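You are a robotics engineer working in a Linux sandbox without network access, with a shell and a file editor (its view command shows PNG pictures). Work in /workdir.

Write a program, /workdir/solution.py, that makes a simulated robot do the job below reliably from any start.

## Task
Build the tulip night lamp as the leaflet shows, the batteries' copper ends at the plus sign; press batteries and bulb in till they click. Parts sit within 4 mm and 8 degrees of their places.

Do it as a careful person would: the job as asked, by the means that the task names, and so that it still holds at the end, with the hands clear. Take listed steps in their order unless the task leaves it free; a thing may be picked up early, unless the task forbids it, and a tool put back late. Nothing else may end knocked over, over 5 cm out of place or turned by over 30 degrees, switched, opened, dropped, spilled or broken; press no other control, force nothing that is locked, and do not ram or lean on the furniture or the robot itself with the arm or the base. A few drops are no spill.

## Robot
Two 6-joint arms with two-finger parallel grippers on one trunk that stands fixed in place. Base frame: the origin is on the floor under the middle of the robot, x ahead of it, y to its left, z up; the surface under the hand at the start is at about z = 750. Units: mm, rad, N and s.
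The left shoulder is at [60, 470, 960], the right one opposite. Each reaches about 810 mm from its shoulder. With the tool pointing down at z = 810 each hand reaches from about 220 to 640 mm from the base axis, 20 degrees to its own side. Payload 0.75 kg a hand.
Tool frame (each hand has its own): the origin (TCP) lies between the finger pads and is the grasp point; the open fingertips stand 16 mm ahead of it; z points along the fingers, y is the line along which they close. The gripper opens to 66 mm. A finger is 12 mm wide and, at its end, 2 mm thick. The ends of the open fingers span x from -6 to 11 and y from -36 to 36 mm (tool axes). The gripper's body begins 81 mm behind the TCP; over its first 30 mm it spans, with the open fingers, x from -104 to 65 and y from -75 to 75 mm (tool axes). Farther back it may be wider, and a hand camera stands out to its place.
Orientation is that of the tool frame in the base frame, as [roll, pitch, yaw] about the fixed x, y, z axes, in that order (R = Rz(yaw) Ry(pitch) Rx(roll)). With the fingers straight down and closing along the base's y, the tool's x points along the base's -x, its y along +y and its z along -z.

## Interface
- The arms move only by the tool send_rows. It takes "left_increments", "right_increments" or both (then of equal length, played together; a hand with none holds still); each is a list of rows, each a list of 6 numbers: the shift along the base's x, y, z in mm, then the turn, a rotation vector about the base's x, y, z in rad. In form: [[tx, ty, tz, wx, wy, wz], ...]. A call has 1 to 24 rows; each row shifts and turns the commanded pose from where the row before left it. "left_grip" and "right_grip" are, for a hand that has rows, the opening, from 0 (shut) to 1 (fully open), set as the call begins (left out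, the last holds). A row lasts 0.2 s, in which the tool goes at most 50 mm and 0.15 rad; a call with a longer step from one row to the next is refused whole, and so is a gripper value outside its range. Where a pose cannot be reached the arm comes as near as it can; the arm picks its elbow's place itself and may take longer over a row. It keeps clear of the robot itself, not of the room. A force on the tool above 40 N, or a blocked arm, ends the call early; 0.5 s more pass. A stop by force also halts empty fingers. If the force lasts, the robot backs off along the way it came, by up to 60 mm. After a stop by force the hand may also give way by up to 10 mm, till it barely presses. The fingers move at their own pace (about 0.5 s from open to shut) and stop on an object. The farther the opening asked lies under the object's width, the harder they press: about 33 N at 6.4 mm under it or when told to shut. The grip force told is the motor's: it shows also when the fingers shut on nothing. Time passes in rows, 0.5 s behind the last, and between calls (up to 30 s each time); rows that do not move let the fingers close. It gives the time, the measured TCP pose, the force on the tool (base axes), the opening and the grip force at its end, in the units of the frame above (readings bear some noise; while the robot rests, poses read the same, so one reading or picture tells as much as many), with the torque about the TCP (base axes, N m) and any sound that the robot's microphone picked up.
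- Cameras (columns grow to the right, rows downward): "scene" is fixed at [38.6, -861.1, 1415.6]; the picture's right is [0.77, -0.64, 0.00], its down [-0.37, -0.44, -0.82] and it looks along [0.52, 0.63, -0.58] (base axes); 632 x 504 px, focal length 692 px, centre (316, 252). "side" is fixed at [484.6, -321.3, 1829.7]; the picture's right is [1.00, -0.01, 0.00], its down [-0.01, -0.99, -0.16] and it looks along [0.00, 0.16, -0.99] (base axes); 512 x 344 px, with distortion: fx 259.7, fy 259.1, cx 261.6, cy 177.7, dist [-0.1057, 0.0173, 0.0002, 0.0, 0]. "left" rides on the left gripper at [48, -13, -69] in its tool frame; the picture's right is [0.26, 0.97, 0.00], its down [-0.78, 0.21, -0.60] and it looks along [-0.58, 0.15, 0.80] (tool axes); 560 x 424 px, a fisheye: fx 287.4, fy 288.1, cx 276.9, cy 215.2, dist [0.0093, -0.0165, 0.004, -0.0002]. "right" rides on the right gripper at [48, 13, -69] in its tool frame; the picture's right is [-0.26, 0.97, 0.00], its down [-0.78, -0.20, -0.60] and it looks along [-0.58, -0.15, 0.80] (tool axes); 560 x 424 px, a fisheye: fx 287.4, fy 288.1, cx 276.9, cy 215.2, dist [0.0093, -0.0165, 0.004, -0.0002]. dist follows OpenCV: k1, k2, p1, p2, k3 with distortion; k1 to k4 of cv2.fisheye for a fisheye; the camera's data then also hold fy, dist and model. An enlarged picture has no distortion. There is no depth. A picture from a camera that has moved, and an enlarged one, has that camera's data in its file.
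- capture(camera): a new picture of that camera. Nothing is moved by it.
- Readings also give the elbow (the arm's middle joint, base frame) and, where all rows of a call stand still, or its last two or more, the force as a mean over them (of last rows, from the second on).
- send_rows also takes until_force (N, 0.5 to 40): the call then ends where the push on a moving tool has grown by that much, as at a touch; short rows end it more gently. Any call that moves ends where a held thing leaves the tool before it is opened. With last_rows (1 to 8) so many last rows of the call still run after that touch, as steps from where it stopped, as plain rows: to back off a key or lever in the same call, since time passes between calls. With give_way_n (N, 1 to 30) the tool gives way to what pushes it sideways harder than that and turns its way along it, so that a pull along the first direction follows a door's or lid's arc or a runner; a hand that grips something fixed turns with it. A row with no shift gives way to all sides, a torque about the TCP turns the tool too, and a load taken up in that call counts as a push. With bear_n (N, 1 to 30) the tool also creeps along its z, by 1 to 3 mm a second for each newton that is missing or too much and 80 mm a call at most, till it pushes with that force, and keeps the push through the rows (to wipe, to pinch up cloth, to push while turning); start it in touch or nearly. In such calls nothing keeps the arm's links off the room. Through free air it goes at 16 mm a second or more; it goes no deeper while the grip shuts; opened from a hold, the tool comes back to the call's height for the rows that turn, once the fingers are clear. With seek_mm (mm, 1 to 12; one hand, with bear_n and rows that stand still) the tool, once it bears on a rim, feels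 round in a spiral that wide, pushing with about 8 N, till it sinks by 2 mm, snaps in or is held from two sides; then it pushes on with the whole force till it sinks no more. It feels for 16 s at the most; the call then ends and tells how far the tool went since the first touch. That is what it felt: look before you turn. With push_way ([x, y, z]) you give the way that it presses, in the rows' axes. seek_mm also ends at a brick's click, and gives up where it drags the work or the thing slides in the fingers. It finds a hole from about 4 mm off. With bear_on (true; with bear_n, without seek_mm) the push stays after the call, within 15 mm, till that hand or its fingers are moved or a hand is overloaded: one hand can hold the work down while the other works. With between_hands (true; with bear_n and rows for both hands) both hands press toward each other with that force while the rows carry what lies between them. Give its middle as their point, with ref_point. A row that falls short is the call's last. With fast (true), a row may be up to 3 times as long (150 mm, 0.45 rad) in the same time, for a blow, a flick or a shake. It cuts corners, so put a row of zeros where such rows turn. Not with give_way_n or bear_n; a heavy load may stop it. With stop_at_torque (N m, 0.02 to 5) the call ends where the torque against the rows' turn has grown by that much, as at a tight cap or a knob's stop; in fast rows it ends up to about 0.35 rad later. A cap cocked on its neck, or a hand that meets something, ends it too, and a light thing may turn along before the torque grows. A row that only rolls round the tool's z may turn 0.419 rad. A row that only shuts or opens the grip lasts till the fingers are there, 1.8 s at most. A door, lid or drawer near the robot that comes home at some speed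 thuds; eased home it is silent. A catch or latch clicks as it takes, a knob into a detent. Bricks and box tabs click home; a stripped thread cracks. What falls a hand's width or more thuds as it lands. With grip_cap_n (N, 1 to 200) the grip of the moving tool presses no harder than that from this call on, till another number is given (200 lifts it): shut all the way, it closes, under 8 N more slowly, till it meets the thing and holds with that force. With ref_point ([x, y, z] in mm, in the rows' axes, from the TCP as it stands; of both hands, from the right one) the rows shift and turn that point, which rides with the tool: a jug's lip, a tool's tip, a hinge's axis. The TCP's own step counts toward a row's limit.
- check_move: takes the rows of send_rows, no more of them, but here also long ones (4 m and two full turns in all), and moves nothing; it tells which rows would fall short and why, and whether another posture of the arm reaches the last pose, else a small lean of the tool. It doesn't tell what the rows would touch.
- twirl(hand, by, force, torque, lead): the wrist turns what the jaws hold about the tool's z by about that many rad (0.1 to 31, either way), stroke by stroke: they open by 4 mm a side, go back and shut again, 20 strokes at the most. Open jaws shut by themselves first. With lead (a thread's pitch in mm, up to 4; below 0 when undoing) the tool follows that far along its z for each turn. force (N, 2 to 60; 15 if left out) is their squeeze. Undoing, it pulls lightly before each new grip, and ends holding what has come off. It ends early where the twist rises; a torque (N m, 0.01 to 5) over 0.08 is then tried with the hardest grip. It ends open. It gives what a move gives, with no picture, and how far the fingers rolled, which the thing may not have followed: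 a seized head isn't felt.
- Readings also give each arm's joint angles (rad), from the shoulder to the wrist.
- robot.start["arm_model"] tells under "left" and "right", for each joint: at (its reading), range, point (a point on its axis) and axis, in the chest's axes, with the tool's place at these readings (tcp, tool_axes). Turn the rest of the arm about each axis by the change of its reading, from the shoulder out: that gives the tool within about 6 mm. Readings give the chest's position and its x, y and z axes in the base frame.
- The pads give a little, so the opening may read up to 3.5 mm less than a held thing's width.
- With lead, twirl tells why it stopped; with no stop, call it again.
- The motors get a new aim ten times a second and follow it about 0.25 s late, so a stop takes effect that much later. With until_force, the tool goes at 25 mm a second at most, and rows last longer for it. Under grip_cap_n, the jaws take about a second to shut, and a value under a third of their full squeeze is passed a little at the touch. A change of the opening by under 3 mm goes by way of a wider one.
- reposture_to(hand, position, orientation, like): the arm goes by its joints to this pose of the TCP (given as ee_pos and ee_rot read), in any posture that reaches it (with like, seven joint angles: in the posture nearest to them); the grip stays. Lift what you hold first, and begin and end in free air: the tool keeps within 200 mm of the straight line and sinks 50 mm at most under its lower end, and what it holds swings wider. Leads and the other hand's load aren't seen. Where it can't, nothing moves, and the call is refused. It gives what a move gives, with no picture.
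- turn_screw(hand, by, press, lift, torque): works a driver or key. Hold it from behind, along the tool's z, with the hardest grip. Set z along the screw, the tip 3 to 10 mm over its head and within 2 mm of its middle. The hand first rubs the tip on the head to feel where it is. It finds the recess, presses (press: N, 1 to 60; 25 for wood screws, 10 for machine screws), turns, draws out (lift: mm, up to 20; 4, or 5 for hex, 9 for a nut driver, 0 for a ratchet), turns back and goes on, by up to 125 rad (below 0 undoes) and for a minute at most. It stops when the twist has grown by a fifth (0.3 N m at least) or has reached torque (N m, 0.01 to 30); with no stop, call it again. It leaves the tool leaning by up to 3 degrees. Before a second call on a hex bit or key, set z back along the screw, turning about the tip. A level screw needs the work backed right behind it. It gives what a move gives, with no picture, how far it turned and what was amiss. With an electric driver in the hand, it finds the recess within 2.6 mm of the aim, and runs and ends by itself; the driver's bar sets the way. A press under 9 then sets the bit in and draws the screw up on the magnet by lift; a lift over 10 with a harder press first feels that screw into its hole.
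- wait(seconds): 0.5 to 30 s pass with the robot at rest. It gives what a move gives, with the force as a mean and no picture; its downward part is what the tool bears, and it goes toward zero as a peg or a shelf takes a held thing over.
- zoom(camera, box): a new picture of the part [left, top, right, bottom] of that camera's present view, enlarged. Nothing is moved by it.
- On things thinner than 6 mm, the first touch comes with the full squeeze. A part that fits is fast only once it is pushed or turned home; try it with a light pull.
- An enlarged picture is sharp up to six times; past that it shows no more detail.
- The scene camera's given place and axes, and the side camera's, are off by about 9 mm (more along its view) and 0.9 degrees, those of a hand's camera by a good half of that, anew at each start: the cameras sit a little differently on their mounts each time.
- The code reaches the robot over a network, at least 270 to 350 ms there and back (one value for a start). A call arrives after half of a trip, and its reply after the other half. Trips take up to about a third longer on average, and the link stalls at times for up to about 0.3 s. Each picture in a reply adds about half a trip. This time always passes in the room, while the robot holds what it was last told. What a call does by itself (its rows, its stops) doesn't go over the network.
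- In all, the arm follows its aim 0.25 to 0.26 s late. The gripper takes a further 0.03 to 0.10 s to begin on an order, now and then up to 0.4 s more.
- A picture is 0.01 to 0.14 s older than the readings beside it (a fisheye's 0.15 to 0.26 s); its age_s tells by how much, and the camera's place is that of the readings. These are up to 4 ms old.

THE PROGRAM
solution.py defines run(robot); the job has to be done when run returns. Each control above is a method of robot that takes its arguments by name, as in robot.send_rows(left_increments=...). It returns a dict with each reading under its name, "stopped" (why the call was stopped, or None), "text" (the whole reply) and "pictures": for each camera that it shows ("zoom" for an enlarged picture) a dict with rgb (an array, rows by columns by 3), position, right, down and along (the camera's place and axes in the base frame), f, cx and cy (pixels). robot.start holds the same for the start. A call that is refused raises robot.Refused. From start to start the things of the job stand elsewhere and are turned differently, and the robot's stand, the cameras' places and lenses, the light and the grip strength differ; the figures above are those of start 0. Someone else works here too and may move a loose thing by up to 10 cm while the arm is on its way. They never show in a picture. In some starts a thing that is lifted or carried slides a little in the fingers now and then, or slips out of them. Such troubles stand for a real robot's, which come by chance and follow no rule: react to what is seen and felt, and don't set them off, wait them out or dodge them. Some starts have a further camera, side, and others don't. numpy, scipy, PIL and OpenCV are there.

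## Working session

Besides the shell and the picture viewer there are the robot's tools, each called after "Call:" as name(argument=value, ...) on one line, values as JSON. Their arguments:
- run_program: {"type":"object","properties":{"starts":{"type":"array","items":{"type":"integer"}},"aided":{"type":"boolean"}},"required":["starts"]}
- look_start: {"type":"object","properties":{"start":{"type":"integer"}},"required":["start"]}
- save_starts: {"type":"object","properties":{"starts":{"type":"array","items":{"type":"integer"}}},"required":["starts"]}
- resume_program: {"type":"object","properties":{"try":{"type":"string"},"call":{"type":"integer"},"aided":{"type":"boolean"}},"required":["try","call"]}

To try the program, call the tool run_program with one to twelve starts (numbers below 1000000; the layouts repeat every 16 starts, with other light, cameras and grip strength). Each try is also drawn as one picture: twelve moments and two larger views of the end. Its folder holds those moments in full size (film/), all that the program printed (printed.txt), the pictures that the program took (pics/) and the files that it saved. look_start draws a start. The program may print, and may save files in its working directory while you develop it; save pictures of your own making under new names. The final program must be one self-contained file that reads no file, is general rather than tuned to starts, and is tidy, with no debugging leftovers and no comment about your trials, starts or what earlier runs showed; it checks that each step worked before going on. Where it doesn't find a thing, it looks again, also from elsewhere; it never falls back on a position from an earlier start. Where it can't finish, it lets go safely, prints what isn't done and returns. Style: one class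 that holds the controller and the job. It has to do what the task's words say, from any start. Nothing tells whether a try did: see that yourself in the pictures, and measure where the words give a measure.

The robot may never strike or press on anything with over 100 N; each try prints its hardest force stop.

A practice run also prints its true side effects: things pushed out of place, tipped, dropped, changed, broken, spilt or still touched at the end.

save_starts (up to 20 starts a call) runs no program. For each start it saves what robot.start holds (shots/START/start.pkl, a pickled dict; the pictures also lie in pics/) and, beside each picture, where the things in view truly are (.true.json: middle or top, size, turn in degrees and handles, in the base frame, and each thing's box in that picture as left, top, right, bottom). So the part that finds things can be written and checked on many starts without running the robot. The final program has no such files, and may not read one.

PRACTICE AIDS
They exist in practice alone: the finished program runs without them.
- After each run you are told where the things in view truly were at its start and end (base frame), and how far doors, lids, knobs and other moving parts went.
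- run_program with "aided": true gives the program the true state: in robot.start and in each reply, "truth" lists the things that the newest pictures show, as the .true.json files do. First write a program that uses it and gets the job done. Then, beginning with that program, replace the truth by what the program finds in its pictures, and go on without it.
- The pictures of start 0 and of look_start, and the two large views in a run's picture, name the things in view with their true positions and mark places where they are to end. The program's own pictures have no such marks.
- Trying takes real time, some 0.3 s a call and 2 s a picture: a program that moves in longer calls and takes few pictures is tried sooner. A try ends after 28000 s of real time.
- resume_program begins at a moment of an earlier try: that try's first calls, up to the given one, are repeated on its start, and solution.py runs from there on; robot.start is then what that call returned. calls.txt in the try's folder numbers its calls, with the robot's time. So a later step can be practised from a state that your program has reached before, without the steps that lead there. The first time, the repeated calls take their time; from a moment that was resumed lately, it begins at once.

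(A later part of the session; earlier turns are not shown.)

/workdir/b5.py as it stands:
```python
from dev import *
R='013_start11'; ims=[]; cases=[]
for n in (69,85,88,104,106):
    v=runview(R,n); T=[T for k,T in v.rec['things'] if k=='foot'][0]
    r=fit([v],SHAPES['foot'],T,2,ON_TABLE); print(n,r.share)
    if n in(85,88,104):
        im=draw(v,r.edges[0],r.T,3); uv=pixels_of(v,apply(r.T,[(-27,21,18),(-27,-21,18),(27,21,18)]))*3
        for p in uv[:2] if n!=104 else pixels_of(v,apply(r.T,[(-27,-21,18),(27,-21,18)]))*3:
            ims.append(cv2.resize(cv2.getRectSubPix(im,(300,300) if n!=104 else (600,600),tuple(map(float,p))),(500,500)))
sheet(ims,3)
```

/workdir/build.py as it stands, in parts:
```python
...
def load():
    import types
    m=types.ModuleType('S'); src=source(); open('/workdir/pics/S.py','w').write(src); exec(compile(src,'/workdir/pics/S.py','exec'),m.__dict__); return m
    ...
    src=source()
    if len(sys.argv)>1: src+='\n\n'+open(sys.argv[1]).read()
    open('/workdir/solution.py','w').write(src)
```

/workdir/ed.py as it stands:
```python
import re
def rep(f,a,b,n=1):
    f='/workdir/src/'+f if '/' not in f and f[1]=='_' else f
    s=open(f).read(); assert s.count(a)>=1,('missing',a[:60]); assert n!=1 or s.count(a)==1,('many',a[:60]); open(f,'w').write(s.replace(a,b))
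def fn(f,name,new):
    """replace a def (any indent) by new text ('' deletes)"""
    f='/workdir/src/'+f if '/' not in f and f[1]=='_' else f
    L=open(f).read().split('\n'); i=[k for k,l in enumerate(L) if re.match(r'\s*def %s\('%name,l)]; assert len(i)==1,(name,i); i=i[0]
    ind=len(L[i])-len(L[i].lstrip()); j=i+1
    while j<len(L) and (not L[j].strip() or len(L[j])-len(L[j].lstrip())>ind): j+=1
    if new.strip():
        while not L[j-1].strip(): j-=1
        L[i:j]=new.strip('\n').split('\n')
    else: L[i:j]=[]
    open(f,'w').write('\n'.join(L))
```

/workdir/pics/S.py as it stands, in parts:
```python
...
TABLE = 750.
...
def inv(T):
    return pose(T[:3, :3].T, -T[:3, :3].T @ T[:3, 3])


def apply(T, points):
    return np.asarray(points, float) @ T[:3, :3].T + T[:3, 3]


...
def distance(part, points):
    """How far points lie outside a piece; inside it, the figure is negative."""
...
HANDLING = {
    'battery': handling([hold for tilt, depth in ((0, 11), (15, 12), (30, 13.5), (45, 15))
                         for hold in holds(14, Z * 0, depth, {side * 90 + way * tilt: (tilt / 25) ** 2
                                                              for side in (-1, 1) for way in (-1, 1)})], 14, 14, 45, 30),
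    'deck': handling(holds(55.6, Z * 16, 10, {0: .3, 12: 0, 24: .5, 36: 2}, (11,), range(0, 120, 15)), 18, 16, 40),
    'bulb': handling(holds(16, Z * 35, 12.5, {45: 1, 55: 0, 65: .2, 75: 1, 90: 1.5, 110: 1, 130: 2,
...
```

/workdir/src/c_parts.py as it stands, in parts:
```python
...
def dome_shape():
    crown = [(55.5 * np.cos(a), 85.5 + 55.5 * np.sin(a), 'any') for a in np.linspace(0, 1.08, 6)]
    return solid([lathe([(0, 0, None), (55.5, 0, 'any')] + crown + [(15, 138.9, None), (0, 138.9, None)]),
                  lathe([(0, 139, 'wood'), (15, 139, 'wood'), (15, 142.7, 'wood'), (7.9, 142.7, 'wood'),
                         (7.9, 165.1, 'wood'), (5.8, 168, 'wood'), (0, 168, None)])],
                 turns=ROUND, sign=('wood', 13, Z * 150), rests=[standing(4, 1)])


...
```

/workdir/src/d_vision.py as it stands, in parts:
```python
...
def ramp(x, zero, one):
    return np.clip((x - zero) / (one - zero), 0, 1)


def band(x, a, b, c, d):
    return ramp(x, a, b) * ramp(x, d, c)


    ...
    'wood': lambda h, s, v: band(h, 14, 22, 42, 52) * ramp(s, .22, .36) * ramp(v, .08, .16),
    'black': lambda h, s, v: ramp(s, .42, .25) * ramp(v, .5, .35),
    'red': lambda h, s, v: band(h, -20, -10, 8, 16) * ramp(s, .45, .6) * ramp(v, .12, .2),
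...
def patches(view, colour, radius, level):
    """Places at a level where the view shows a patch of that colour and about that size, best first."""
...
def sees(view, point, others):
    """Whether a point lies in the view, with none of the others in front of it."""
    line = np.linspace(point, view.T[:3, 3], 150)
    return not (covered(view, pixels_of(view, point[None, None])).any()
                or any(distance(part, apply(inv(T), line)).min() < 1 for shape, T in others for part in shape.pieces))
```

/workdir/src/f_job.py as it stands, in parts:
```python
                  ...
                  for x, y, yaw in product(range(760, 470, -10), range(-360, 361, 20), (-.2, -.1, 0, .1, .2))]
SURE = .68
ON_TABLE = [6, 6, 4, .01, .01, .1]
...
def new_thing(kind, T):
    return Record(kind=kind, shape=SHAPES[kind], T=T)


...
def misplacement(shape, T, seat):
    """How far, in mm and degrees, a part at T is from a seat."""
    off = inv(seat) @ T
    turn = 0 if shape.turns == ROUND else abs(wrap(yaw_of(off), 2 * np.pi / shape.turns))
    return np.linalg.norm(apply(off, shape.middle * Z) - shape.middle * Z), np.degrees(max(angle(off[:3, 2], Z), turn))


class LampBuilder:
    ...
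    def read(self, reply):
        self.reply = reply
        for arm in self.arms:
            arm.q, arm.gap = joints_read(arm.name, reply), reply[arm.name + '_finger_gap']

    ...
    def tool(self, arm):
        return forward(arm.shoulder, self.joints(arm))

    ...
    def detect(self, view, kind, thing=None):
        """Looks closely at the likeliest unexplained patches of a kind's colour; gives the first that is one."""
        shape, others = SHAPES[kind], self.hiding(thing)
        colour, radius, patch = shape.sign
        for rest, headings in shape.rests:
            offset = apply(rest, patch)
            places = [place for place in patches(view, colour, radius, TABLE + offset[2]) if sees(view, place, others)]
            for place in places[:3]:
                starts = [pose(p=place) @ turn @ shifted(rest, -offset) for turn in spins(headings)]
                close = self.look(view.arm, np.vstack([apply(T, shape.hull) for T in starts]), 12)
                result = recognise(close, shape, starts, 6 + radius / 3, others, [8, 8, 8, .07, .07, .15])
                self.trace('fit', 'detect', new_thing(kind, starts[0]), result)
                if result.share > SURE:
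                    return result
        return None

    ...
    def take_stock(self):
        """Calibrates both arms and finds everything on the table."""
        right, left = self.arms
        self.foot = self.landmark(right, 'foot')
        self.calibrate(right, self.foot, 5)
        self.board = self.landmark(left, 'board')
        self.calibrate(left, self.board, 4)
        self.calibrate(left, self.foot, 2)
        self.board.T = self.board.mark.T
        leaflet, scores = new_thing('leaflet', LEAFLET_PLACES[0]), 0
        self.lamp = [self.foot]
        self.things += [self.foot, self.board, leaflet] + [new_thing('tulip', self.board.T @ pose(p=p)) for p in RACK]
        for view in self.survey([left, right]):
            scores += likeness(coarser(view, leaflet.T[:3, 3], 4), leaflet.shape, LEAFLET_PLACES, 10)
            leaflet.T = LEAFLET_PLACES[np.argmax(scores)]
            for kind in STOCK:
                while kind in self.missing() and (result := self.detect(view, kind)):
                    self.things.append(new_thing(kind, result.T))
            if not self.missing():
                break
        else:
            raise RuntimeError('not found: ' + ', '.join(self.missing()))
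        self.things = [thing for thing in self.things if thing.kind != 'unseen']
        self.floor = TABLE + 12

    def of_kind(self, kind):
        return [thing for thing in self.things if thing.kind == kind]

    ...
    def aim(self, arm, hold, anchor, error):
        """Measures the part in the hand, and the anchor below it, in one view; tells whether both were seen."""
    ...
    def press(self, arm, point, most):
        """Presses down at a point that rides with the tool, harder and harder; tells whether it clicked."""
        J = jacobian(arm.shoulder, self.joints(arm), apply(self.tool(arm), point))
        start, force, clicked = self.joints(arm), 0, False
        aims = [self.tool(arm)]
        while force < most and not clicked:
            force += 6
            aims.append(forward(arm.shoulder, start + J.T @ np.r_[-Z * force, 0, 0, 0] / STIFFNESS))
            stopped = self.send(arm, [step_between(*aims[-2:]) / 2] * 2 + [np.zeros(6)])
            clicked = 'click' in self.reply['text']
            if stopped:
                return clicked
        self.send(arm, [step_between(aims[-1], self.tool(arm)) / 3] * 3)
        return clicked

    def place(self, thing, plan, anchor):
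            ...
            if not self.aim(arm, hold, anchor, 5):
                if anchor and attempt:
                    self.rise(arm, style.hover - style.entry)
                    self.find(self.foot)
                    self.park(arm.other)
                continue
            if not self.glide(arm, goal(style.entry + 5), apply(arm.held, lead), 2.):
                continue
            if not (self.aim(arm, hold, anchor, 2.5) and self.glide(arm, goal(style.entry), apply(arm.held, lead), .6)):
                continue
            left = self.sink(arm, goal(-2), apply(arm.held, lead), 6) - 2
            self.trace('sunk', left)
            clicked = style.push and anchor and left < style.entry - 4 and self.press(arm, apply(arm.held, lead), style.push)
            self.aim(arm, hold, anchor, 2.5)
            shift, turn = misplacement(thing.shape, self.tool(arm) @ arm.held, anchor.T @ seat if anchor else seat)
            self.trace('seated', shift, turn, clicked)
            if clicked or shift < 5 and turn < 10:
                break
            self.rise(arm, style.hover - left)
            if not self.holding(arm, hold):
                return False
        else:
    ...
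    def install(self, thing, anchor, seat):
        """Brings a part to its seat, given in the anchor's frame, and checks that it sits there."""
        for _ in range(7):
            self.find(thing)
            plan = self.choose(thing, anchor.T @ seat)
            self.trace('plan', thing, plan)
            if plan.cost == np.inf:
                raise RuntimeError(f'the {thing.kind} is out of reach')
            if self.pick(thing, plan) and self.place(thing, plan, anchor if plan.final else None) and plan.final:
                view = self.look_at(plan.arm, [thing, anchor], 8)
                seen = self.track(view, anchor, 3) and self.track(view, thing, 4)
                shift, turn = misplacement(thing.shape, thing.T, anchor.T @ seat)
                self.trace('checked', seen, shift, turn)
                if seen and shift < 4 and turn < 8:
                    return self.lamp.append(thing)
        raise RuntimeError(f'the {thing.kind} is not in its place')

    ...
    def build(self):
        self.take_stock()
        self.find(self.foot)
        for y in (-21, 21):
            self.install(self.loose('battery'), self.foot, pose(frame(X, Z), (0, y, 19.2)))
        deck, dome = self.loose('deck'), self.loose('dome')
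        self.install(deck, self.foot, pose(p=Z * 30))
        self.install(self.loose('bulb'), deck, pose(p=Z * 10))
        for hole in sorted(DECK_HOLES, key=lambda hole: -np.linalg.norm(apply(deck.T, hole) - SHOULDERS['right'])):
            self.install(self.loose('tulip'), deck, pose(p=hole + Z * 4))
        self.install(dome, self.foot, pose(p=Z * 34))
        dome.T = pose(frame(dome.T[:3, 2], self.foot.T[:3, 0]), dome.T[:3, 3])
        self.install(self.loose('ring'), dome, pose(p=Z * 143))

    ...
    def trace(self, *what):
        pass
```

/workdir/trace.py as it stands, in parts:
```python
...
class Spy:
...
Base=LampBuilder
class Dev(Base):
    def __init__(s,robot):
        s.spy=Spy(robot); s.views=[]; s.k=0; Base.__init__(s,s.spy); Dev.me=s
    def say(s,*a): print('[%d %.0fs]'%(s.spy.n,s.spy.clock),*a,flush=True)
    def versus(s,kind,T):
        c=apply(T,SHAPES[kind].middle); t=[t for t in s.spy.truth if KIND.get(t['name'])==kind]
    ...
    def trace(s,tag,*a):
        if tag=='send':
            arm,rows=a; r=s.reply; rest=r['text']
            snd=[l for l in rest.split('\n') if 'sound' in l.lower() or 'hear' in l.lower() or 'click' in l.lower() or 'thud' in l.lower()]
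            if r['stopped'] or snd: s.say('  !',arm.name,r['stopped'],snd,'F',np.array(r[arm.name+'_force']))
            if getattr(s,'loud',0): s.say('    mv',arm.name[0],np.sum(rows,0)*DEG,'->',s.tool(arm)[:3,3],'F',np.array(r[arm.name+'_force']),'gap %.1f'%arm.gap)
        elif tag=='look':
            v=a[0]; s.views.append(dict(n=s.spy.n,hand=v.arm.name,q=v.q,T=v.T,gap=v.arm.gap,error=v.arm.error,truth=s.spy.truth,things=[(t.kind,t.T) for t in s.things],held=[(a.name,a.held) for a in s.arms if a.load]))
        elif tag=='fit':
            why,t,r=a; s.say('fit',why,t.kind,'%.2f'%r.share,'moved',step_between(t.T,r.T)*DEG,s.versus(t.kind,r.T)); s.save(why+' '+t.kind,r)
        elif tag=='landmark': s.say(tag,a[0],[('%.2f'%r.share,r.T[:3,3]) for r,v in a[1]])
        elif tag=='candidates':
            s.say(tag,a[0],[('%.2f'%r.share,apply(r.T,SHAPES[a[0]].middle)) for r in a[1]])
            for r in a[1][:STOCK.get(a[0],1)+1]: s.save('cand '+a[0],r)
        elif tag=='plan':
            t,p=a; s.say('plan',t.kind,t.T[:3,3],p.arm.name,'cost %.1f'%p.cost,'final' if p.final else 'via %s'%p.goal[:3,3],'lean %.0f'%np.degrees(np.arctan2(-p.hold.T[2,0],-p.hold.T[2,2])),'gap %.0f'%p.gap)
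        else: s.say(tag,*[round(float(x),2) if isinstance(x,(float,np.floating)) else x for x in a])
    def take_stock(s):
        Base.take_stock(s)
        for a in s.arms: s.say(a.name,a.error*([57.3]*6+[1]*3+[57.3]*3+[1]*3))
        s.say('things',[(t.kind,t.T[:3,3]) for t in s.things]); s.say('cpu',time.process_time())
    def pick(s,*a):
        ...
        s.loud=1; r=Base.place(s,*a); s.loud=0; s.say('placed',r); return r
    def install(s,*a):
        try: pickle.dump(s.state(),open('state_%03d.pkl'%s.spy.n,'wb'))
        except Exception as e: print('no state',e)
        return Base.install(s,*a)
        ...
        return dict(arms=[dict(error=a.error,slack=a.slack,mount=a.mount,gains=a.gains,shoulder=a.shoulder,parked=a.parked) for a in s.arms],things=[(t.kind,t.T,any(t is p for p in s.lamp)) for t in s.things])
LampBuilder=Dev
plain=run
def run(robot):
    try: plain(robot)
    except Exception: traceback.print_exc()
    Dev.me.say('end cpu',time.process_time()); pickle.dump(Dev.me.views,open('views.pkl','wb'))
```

View /workdir/pics/m.png

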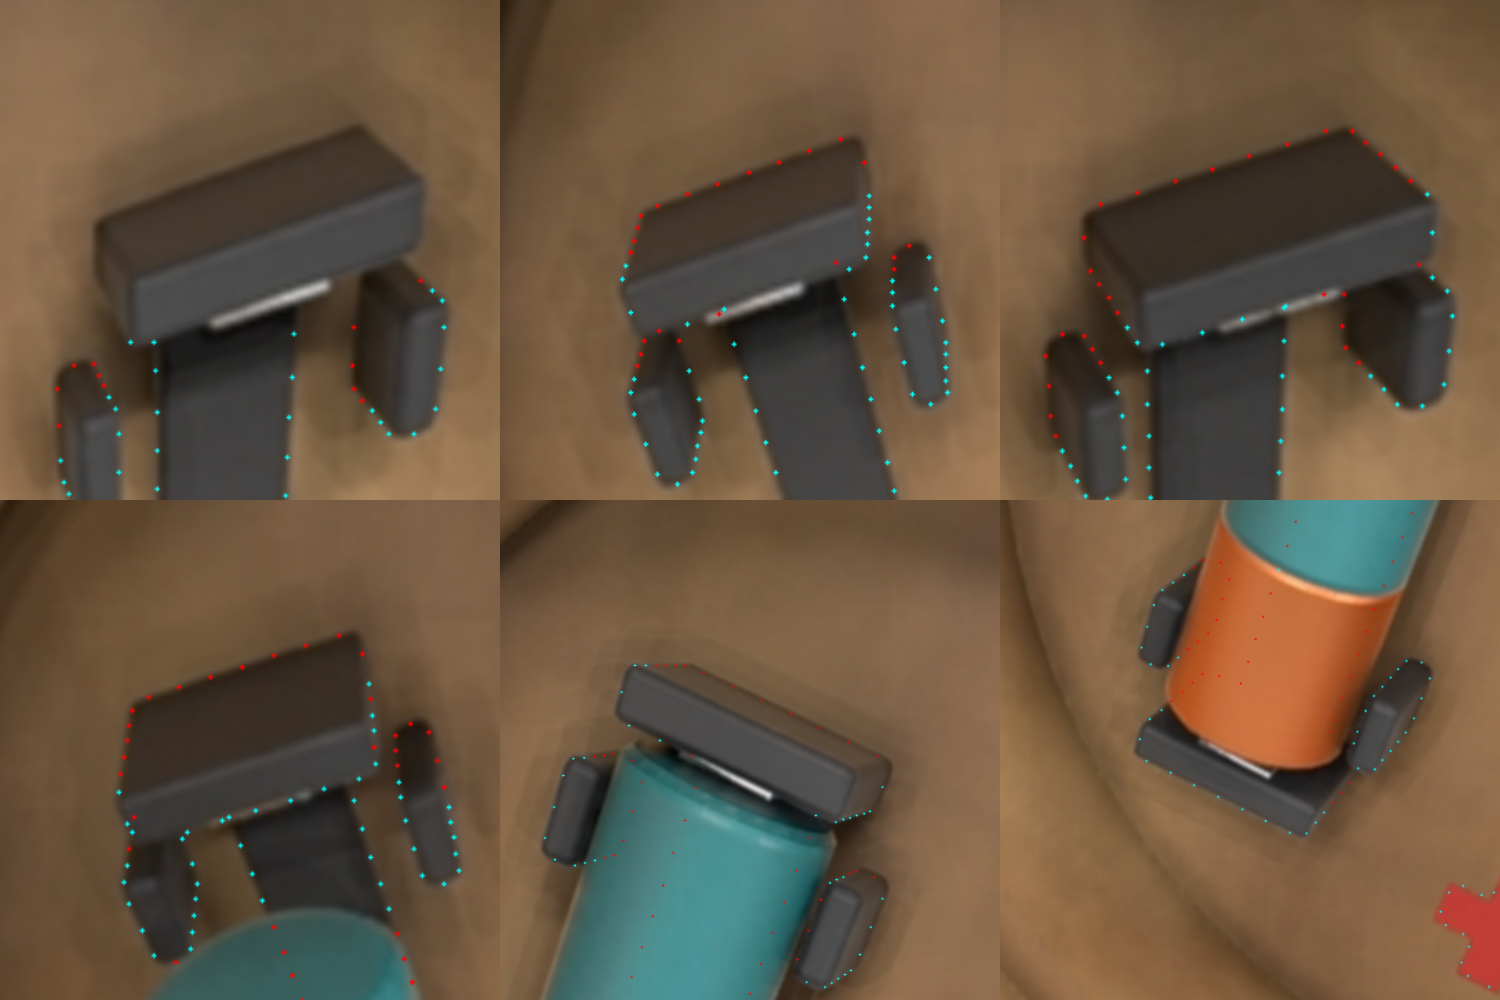

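```bash
cd /workdir && python3 - <<'E'
from ed import *
rep('d_vision.py',"'black': lambda h, s, v: ramp(s, .42, .25) * ramp(v, .5, .35),","'black': lambda h, s, v: ramp(s + v, .8, .58),")
rep('d_vision.py',"    'black':","    'knob': lambda h, s, v: band(h, 14, 22, 40, 48) * ramp(s, .26, .55) * ramp(v, .12, .25),\n    'black':")
rep('c_parts.py',"sign=('wood', 13, Z * 150)","sign=('knob', 13, Z * 150)")
rep('f_job.py',"clicked = 'click' in self.reply['text']","clicked = any(sound in self.reply['text'] for sound in ('click', 'snap'))")
rep('f_job.py',"SURE = .68","SURE = .62")
rep('f_job.py','''            places = [place for place in patches(view, colour, radius, TABLE + offset[2]) if sees(view, place, others)]
''','''            places = [place for place in patches(view, colour, radius, TABLE + offset[2])
                      if unexplained(view, place, colour, others)]
''')
fn('d_vision.py','sees','''
def unexplained(view, point, colour, others):
    """Whether none of the others is in front of a point, and none of that colour behind it."""
    eye = view.T[:3, 3]
    line = np.linspace(eye, point + (point - eye) * (point[2] - TABLE) / (eye[2] - point[2]), 200)
    for shape, T in others:
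        alike = shape.sign and shape.sign[0] == colour.replace('knob', 'wood')
        points = apply(inv(T), line if alike else line[line[:, 2] >= point[2]])
        if any(distance(part, points).min() < (6 if alike else 1) for part in shape.pieces):
            return False
    return True
''')
rep('f_job.py','''            self.aim(arm, hold, anchor, 2.5)
            shift, turn = misplacement(thing.shape, self.tool(arm) @ arm.held, anchor.T @ seat if anchor else seat)
            self.trace('seated', shift, turn, clicked)
            if clicked or shift < 5 and turn < 10:
                break
''','''            if clicked:
                break
            self.aim(arm, hold, anchor, 2.5)
            shift, turn = misplacement(thing.shape, self.tool(arm) @ arm.held, anchor.T @ seat if anchor else seat)
            self.trace('seated', shift, turn, clicked)
            if shift < 5 and turn < 10:
                break
''')
rep('f_job.py',"if seen and shift < 4 and turn < 8:","if HANDLING[thing.kind].push or seen and shift < 4 and turn < 8:")
rep('f_job.py','''        self.take_stock()
        self.find(self.foot)
''','''        self.take_stock()
''')
rep('f_job.py','''        self.floor = TABLE + 12
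''','''        self.floor = TABLE + 12
        self.find(self.foot)
''')
s=open('trace.py').read()
i=s.index("    def install(s,*a):"); j=s.index("LampBuilder=Dev")
s=s[:i]+'''    def install(s,t,*a):
        done=[d for d in getattr(s,'done',[]) if d.kind==t.kind]
        if done:
            s.done=[d for d in s.done if d is not done[0]]; s.lamp.append(done[0]); return
        s.dump(); s.finds=0; s.say('=== install',t.kind)
        return Base.install(s,t,*a)
    def find(s,t):
        s.finds=getattr(s,'finds',0)+1
        if s.finds>MAXFINDS: raise Exception('dev abort')
        return Base.find(s,t)
    def survey(s,arms):
        for v in Base.survey(s,arms):
            s.surveys=getattr(s,'surveys',0)+1
            if s.surveys>MAXSURVEY: raise Exception('dev abort')
            yield v
    def dump(s):
        pickle.dump(dict(arms=[{k:v for k,v in vars(a).items() if k not in('other','load')} for a in s.arms],rng=s.random,things=[(t.kind,t.T,([i for i,p in enumerate(s.lamp) if t is p]+[0])[0]) for t in s.things]),open('state_%03d.pkl'%s.spy.n,'wb'))
    def restore(s):
        st=pickle.load(open(RESUME,'rb')); s.spy.n=int(RESUME[-7:-4]); s.random=st['rng']
        for a,d in zip(s.arms,st['arms']): vars(a).update(d)
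        s.read(s.spy.start); s.things=[new_thing(k,T) for k,T,_ in st['things']]; s.foot=s.of_kind('foot')[0]; s.board=s.of_kind('board')[0]; s.lamp=[s.foot]; s.floor=TABLE+12
        s.done=[t for i,t in sorted(((x[2],t) for x,t in zip(st['things'],s.things) if x[2]),key=lambda p:p[0])]
'''+s[j:]
s=s.replace('''        Base.take_stock(s)
''','''        if RESUME: return s.restore()
        Base.take_stock(s)
''').replace("s.spy=Spy(robot);","s.spy=Spy(robot)\n        if RESUME: s.spy.start=dict(robot.start,pictures=pickle.load(open('/workdir/shots/0/start.pkl','rb'))['pictures'])\n        ").replace("\n         s.views","\n        s.views")
s=s.replace("def say(s,*a): print('[%d %.0fs]'%(s.spy.n,s.spy.clock),*a,flush=True)","def say(s,*a): print('[%d %.0fs]'%(s.spy.n,s.spy.clock),*a,flush=True,file=LOG)")
s=s.replace("DEG=","LOG=open('log.txt','w'); MAXFINDS=5; MAXSURVEY=26\nDEG=")
s=s.replace("except Exception: traceback.print_exc()","except Exception: print(traceback.format_exc()[-300:]); traceback.print_exc(file=LOG)")
s=s.replace("snd=[l for l in rest.split('\\n') if 'sound' in l.lower() or 'hear' in l.lower() or 'click' in l.lower() or 'thud' in l.lower()]","snd=[l for l in rest.split('\\n') if 'heard' in l.lower()]\n            if snd: s.say([k for k in r if not k.startswith(('left','right'))])")
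s=s.replace("s.say('things',[(t.kind,t.T[:3,3]) for t in s.things])","s.say('things',' '.join('%s%s'%(t.kind,t.T[:3,3].round()) for t in s.things))")
open('trace.py','w').write(s)
s=open('build.py').read()
s=s.replace("src+='\\n\\n'+open(sys.argv[1]).read()","src+='\\n\\nRESUME=%r\\n'%('/workdir/'+sys.argv[2] if len(sys.argv)>2 else None)+open(sys.argv[1]).read()")
open('build.py','w').write(s)
E
python3 build.py trace.py && (cd pics; python3 -c "import sys; sys.path.insert(0,'..'); import solution"); OMP_NUM_THREADS=1 python3 b5.py
```

```text
69 0.9432515337423313
85 0.90625
88 0.830238726790451
104 0.7376093294460642
106 0.5931372549019608
```

Call:
run_program(starts=[11,12,2], aided=true)

```text
start 11: the program ran to its end; ended at 396 s after 175 calls; force stops 0; side effects: lamp foot is still touched; lamp cell is still touched; picture: runs/014_start11/film.png
truly, at the start (base frame, mm): wooden lamp foot middle [332.0, -251.0, 771.0], turned -3.0 degrees; green moss deck middle [321.0, -408.0, 770.0], turned 105.0 degrees; pink chenille tulip middle [377.0, 48.0, 810.0], turned -88.0 degrees; pink chenille tulip middle [379.0, -27.0, 810.0], turned -88.0 degrees; pink chenille tulip middle [382.0, -102.0, 810.0], turned -88.0 degrees; clear dome middle [425.0, -650.0, 842.0], turned -88.0 degrees; pink bow ring middle [452.0, -308.0, 757.0], turned -95.0 degrees; teal battery middle [513.0, -89.0, 757.0], turned 59.0 degrees; teal battery middle [464.0, -219.0, 757.0], turned -159.0 degrees; plug-in bulb middle [480.0, -156.0, 757.0], turned 36.0 degrees; tulip board middle [337.0, -28.0, 764.0], turned -88.0 degrees; green floral tape roll middle [510.0, 245.0, 756.0], turned -90.0 degrees; night lamp leaflet middle [686.0, -160.0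, 926.0], turned -87.0 degrees; dome board middle [374.0, -544.0, 754.0], turned -98.0 degrees; pink pipe cleaner flower middle [608.0, 80.0, 769.0], turned -84.0 degrees; spare glue stick middle [475.0, 370.0, 753.0], turned -86.0 degrees
truly, at the end (base frame, mm): wooden lamp foot middle [297.0, -404.0, 1073.0], turned 0.0 degrees; green moss deck middle [321.0, -408.0, 770.0], turned 105.0 degrees; pink chenille tulip middle [377.0, 48.0, 810.0], turned -88.0 degrees; pink chenille tulip middle [379.0, -27.0, 810.0], turned -88.0 degrees; pink chenille tulip middle [382.0, -102.0, 810.0], turned -88.0 degrees; clear dome middle [425.0, -650.0, 842.0], turned -88.0 degrees; pink bow ring middle [452.0, -308.0, 757.0], turned -95.0 degrees; teal battery middle [298.0, -425.0, 1078.0], turned 0.0 degrees; teal battery middle [464.0, -219.0, 757.0], turned -159.0 degrees; plug-in bulb middle [480.0, -156.0, 757.0], turned 36.0 degrees; tulip board middle [337.0, -28.0, 764.0], turned -88.0 degrees; dome board middle [374.0, -544.0, 754.0], turned -98.0 degrees; green floral tape roll middle [510.0, 245.0, 756.0], turned -90.0 degrees
.survey(free))), None)
                                                                                 ~~~~~~~~~~~^^^^^^
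  File "solution.py", line 1599, in survey
    if s.surveys>MAXSURVEY: raise Exception('dev abort')
                            ^^^^^^^^^^^^^^^^^^^^^^^^^^^^
Exception: dev abort

start 12: the program ran to its end; ended at 680 s after 294 calls; force stops 1, the hardest at 42 N; side effects: none; picture: runs/014_start12/film.png
truly, at the start (base frame, mm): wooden lamp foot middle [478.0, -242.0, 771.0], turned -43.0 degrees; green moss deck middle [439.0, -491.0, 770.0], turned -1.0 degrees; pink chenille tulip middle [347.0, 82.0, 810.0], turned -80.0 degrees; pink chenille tulip middle [361.0, 9.0, 810.0], turned -80.0 degrees; pink chenille tulip middle [374.0, -65.0, 810.0], turned -80.0 degrees; clear dome middle [286.0, -589.0, 842.0], turned 75.0 degrees; pink bow ring middle [335.0, -176.0, 757.0], turned 162.0 degrees; teal battery middle [307.0, -61.0, 765.0], turned -164.0 degrees; teal battery middle [291.0, -343.0, 757.0], turned -133.0 degrees; plug-in bulb middle [333.0, -243.0, 757.0], turned 68.0 degrees; tulip board middle [319.0, 1.0, 764.0], turned -80.0 degrees; green floral tape roll middle [510.0, 245.0, 756.0], turned -90.0 degrees; dome board middle [355.0, -546.0, 754.0], turned -94.0 degrees; pink pipe cleaner flower middle [608.0, 80.0, 769.0], turned -84.0 degrees; night lamp leaflet middle [725.0, -144.0, 926.0], turned -88.0 degrees; spare glue stick middle [475.0, 370.0, 753.0], turned -86.0 degrees
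truly, at the end (base frame, mm): wooden lamp foot middle [477.0, -242.0, 771.0], turned -43.0 degrees; green moss deck middle [478.0, -241.0, 792.0], turned 74.0 degrees; pink chenille tulip middle [342.0, 88.0, 810.0], turned -77.0 degrees; pink chenille tulip middle [361.0, 11.0, 810.0], turned -80.0 degrees; pink chenille tulip middle [375.0, -63.0, 810.0], turned -80.0 degrees; clear dome middle [286.0, -589.0, 842.0], turned 75.0 degrees; pink bow ring middle [335.0, -176.0, 757.0], turned 162.0 degrees; teal battery middle [463.0, -257.0, 769.0], turned -43.0 degrees; teal battery middle [491.0, -226.0, 770.0], turned -44.0 degrees; plug-in bulb middle [478.0, -241.0, 814.0], turned -163.0 degrees; tulip board middle [319.0, 4.0, 764.0], turned -80.0 degrees; green floral tape roll middle [510.0, 245.0, 756.0], turned -90.0 degrees; pink pipe cleaner flower middle [608.0, 80.0, 769.0], turned -84.0 degrees; night lamp leaflet middle [725.0, -144.0, 926.0], turned -88.0 degrees; spare glue stick middle [475.0, 370.0, 753.0], turned -86.0 degrees; pliers middle [548.0, 348.0, 758.0], turned -80.0 degrees
all(s,t,*a)
           ~~~~~~~~~~~~^^^^^^^^
  File "solution.py", line 1456, in install
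    self.find(thing)
    ~~~~~~~~~^^^^^^^
  File "solution.py", line 1594, in find
    if s.finds>MAXFINDS: raise Exception('dev abort')
                         ^^^^^^^^^^^^^^^^^^^^^^^^^^^^
Exception: dev abort

start 2: the program ran to its end; ended at 943 s after 428 calls; force stops 0; side effects: none; picture: runs/014_start2/film.png
truly, at the start (base frame, mm): wooden lamp foot middle [489.0, -175.0, 771.0], turned -88.0 degrees; green moss deck middle [461.0, -371.0, 770.0], turned -113.0 degrees; pink chenille tulip middle [462.0, 117.0, 810.0], turned -87.0 degrees; pink chenille tulip middle [466.0, 42.0, 810.0], turned -87.0 degrees; pink chenille tulip middle [469.0, -33.0, 810.0], turned -87.0 degrees; clear dome middle [452.0, -523.0, 842.0], turned 63.0 degrees; pink bow ring middle [356.0, -162.0, 757.0], turned 1.0 degrees; teal battery middle [411.0, 173.0, 762.0], turned -102.0 degrees; teal battery middle [412.0, 242.0, 757.0], turned -13.0 degrees; plug-in bulb middle [589.0, -319.0, 757.0], turned 134.0 degrees; tulip board middle [423.0, 40.0, 764.0], turned -87.0 degrees; dome board middle [451.0, -432.0, 754.0], turned -97.0 degrees; night lamp leaflet middle [727.0, -105.0, 926.0], turned -97.0 degrees; green floral tape roll middle [610.0, 295.0, 756.0], turned -90.0 degrees
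truly, at the end (base frame, mm): wooden lamp foot middle [489.0, -175.0, 771.0], turned -88.0 degrees; green moss deck middle [488.0, -174.0, 792.0], turned -88.0 degrees; pink chenille tulip middle [454.0, 118.0, 810.0], turned -80.0 degrees; pink chenille tulip middle [466.0, 43.0, 810.0], turned -87.0 degrees; pink chenille tulip middle [470.0, -31.0, 810.0], turned -87.0 degrees; clear dome middle [452.0, -523.0, 842.0], turned 63.0 degrees; pink bow ring middle [356.0, -162.0, 757.0], turned 1.0 degrees; teal battery middle [509.0, -174.0, 769.0], turned -88.0 degrees; teal battery middle [468.0, -175.0, 769.0], turned -88.0 degrees; plug-in bulb middle [488.0, -174.0, 814.0], turned 103.0 degrees; tulip board middle [422.0, 41.0, 764.0], turned -87.0 degrees; green floral tape roll middle [610.0, 295.0, 756.0], turned -90.0 degrees; night lamp leaflet middle [727.0, -105.0, 926.0], turned -97.0 degrees; spare glue stick middle [575.0, 420.0, 753.0], turned -86.0 degrees; pliers middle [648.0, 398.0, 758.0], turned -80.0 degrees; pink pipe cleaner flower middle [708.0, 130.0, 769.0], turned -84.0 degrees
all(s,t,*a)
           ~~~~~~~~~~~~^^^^^^^^
  File "solution.py", line 1456, in install
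    self.find(thing)
    ~~~~~~~~~^^^^^^^
  File "solution.py", line 1594, in find
    if s.finds>MAXFINDS: raise Exception('dev abort')
                         ^^^^^^^^^^^^^^^^^^^^^^^^^^^^
Exception: dev abort
```

```bash
cd /workdir; stat -c '%y %n' runs/014*/log.txt runs/014*/solution.py runs/014*/f00[45]*; sed -n '/=== install/,$p' runs/014_start11/log.txt | cut -c1-160 | head -50
```

```text
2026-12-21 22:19:23.283788682 +0000 runs/014_start11/log.txt
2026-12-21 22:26:01.515784811 +0000 runs/014_start12/log.txt
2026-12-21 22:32:27.523781058 +0000 runs/014_start2/log.txt
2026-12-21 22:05:46.305589269 +0000 runs/014_start11/solution.py
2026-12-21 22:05:49.895798935 +0000 runs/014_start12/solution.py
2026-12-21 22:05:49.971559562 +0000 runs/014_start2/solution.py
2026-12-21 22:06:05.117949548 +0000 runs/014_start11/f004_001_detect_foot.jpg
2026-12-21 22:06:09.660669312 +0000 runs/014_start11/f005_002_detect_foot.jpg
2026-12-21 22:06:08.114268662 +0000 runs/014_start12/f004_001_detect_foot.jpg
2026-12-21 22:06:12.678222385 +0000 runs/014_start12/f005_002_detect_foot.jpg
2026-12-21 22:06:07.778409367 +0000 runs/014_start2/f004_001_detect_foot.jpg
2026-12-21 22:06:12.423796370 +0000 runs/014_start2/f005_002_detect_foot.jpg
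[69 186s] === install battery
[71 192s] fit find battery 0.89 moved [ 2.1  0.1 -5.6  0.5  4.  -1.2] vs [-8.  -1.2 -1.3]
[71 192s] plan battery [505.4 -89.6 755.7] right cost 3.3 final lean 105 gap 26
[72 196s]     mv r [  3.2  11.7 -16.7   5.2  -4.3   8.1] -> [508.9 -92.3 797.2] F [-1.6 -2.   1.4] gap 26.0
[73 196s] fit track battery 0.88 moved [-0.2  0.   0.7 -1.7 -1.5  0.1] vs [-8.2 -1.2 -0.5]
[74 199s]     mv r [-1.3 -0.2 -3.6 -2.8 -2.   0.1] -> [510.2 -92.9 795.2] F [1.7 2.3 1.6] gap 26.0
[75 201s]     mv r [-5.1  2.7 -9.9  0.   0.   0. ] -> [505.  -91.1 784.6] F [1.7 2.2 2.5] gap 26.0
[76 203s]     mv r [ 1.4  0.7  9.   0.6  0.6 -0.4] -> [506.1 -90.2 791.4] F [3.  3.3 1.6] gap 26.0
[77 205s]     mv r [-1.2  0.1 -7.3  0.   0.   0. ] -> [504.8 -89.9 786.7] F [3.2 0.7 1.6] gap 26.0
[78 206s]     mv r [-0.2 -0.1 -4.   0.   0.   0. ] -> [504.3 -90.  783.4] F [2.5 1.6 1.3] gap 26.0
[79 207s]     mv r [ 0.2  0.  -7.3  0.   0.   0. ] -> [503.6 -90.6 775.4] F [-1.  -0.3  1.9] gap 26.0
[80 209s]     mv r [ 1.1  0.7 -6.7  0.   0.   0. ] -> [502.5 -91.2 767.5] F [-6.3 -5.5  4.7] gap 26.0
[81 211s]     mv r [0. 0. 0. 0. 0. 0.] -> [502.5 -90.5 767.3] F [-4.7 -4.4  2.7] gap 12.6
[82 213s]     mv r [ 6.8  4.5 68.   1.1 -1.9  0.2] -> [504.2 -90.3 805.9] F [-1.5 -2.  -3.7] gap 12.5
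[82 213s] picked True
[83 219s]     mv r [-184.5 -187.8  -14.     0.7    0.5  -62.5] -> [ 336.1 -273.8  849. ] F [0.8 0.5 2.1] gap 12.5
[84 221s]     mv r [-184.5 -187.8  -14.     0.7    0.5  -62.5] -> [ 332.6 -273.5  829.5] F [0.8 2.1 1.5] gap 12.5
[85 221s] fit track foot 0.94 moved [ 0.8 -0.3 -0.1 -0.2  0.2 -0.3] vs [-6.3 -0.3  0.3]
[85 221s] fit held battery 0.76 moved [ 0.4  0.4 -0.6 -0.1 -1.   0.2] vs [-6.3 -0.1  0. ]
[86 225s]     mv r [ -8.8  -0.4 -19.8   4.9   4.6   0.9] -> [ 322.2 -272.8  809.9] F [1.5 0.9 2.9] gap 12.5
[87 227s]     mv r [-0.4  0.1 -9.5  0.   0.   0. ] -> [ 322.3 -272.   799.5] F [1.1 1.3 2.9] gap 12.5
[88 227s] fit track foot 0.94 moved [ 0.1  0.4 -0.3 -0.  -0.2  0.1] vs [-6.3  0.2 -0. ]
[88 227s] fit held battery 0.77 moved [ 0.1 -0.3 -0.3 -0.1 -0.8 -0.6] vs [-6.5  0.2 -1.4]
[89 230s]     mv r [-0.9  0.1 -4.8  0.   0.   0. ] -> [ 321.5 -272.2  794.9] F [0.7 1.1 2.3] gap 12.5
[90 231s]     mv r [-0.   0.3 -5.4  0.   0.   0. ] -> [ 321.4 -272.4  789.7] F [1.4 0.5 2. ] gap 12.5
[91 232s]     mv r [ 0.   0.5 -5.5  0.   0.   0. ] -> [ 321.6 -272.   785.5] F [ 0.8 -0.4  4.1] gap 12.5
[92 234s]     mv r [-0.2  0.1 -3.4  0.   0.   0. ] -> [ 321.8 -271.9  783.4] F [-3.8 -2.9 12.2] gap 12.5
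[93 235s] ['stopped', 'text', 'clock', 'chest position', 'chest axes', 'heard', 'truth', 'pictures']
[93 235s]   ! right None ['heard: snap'] F [-3.2 -2.5 13.8]
[93 235s]     mv r [-0.5  0.1 -4.7  0.   0.   0. ] -> [ 322.1 -271.9  779.5] F [-3.2 -2.5 13.8] gap 12.9
[94 236s]     mv r [-0.2  0.  -0.8  0.   0.   0. ] -> [ 322.1 -271.8  779. ] F [-3.2 -3.9 16.2] gap 12.9
[94 236s] sunk -1.67
[95 238s]     mv r [-2.9 -2.6 -3.4 -0.5  0.6 -0.1] -> [ 321.7 -272.   778.4] F [ 0.7 -3.5 15.9] gap 12.9
[96 240s]     mv r [-3.  -2.6 -3.3 -0.5  0.6 -0.1] -> [ 321.8 -271.8  777.7] F [ 1.  -2.  19.7] gap 12.9
[97 241s]     mv r [-3.  -2.6 -3.3 -0.5  0.6 -0.1] -> [ 321.5 -271.9  777. ] F [ 3.  -2.1 24.5] gap 12.9
[98 243s]     mv r [-3.  -2.6 -3.2 -0.5  0.6 -0.1] -> [ 321.2 -271.9  776.9] F [ 6.4  0.  26.8] gap 12.9
[99 244s]     mv r [-3.  -2.7 -3.1 -0.5  0.6 -0.1] -> [ 321.1 -271.9  776.9] F [ 7.9  5.5 30.8] gap 12.8
[100 246s]     mv r [13.9 13.  14.2  2.6 -2.8  1. ] -> [ 321.3 -272.1  777.2] F [-0.7 -4.1 15.1] gap 12.8
[101 246s] fit track foot 0.86 moved [-0.7 -0.1 -0.2  0.1 -0.1 -0.1] vs [-7.1  0.1 -0.2]
[101 246s] fit held battery 0.53 moved [ 1.1 -0.3  1.6 -0.1 -1.3 -0.6] vs [-5.3 -1.2 -2.2]
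[101 246s] seated 2.52 1.95 False
[102 251s]     mv r [0. 0. 0. 0. 0. 0.] -> [ 322.4 -271.4  777.7] F [ 0.5  0.8 -0.4] gap 25.7
[103 253s]     mv r [ 5.5  5.3 49.1  1.1 -1.1 -0.2] -> [ 316.4 -273.2  809.3] F [-0.8 -1.5 -3.8] gap 25.7
[103 253s] placed False
[105 259s] fit find battery 0.79 moved [-2.9 -0.9 -1.1 -1.4 -0.6  1.2] vs [-7.1 -1.3 -2.8]
[105 259s] plan battery [ 323.6 -272.3  766.3] right cost 0.2 final lean 90 gap 26
[106 263s]     mv r [ -7.8 -29.9 -27.9  18.   -6.7 -34.1] -> [ 329.5 -274.1  805.5] F [1.1 0.6 1.7] gap 25.8
[107 263s] fit track battery 0.66 moved [ 1.4  0.3 -0.3 -0.8 -0.5 -0.3] vs [-5.7 -1.  -3.1]
[108 266s]     mv r [ -1.8   1.8 -11.3   0.    0.    0. ] -> [ 328.3 -271.5  794.7] F [1.6 0.6 2.8] gap 25.8
[109 267s]     mv r [-1.5 -0.4 -3.6  0.   0.   0. ] -> [ 326.5 -271.8  791.3] F [1.5 1.1 1.9] gap 25.8
```

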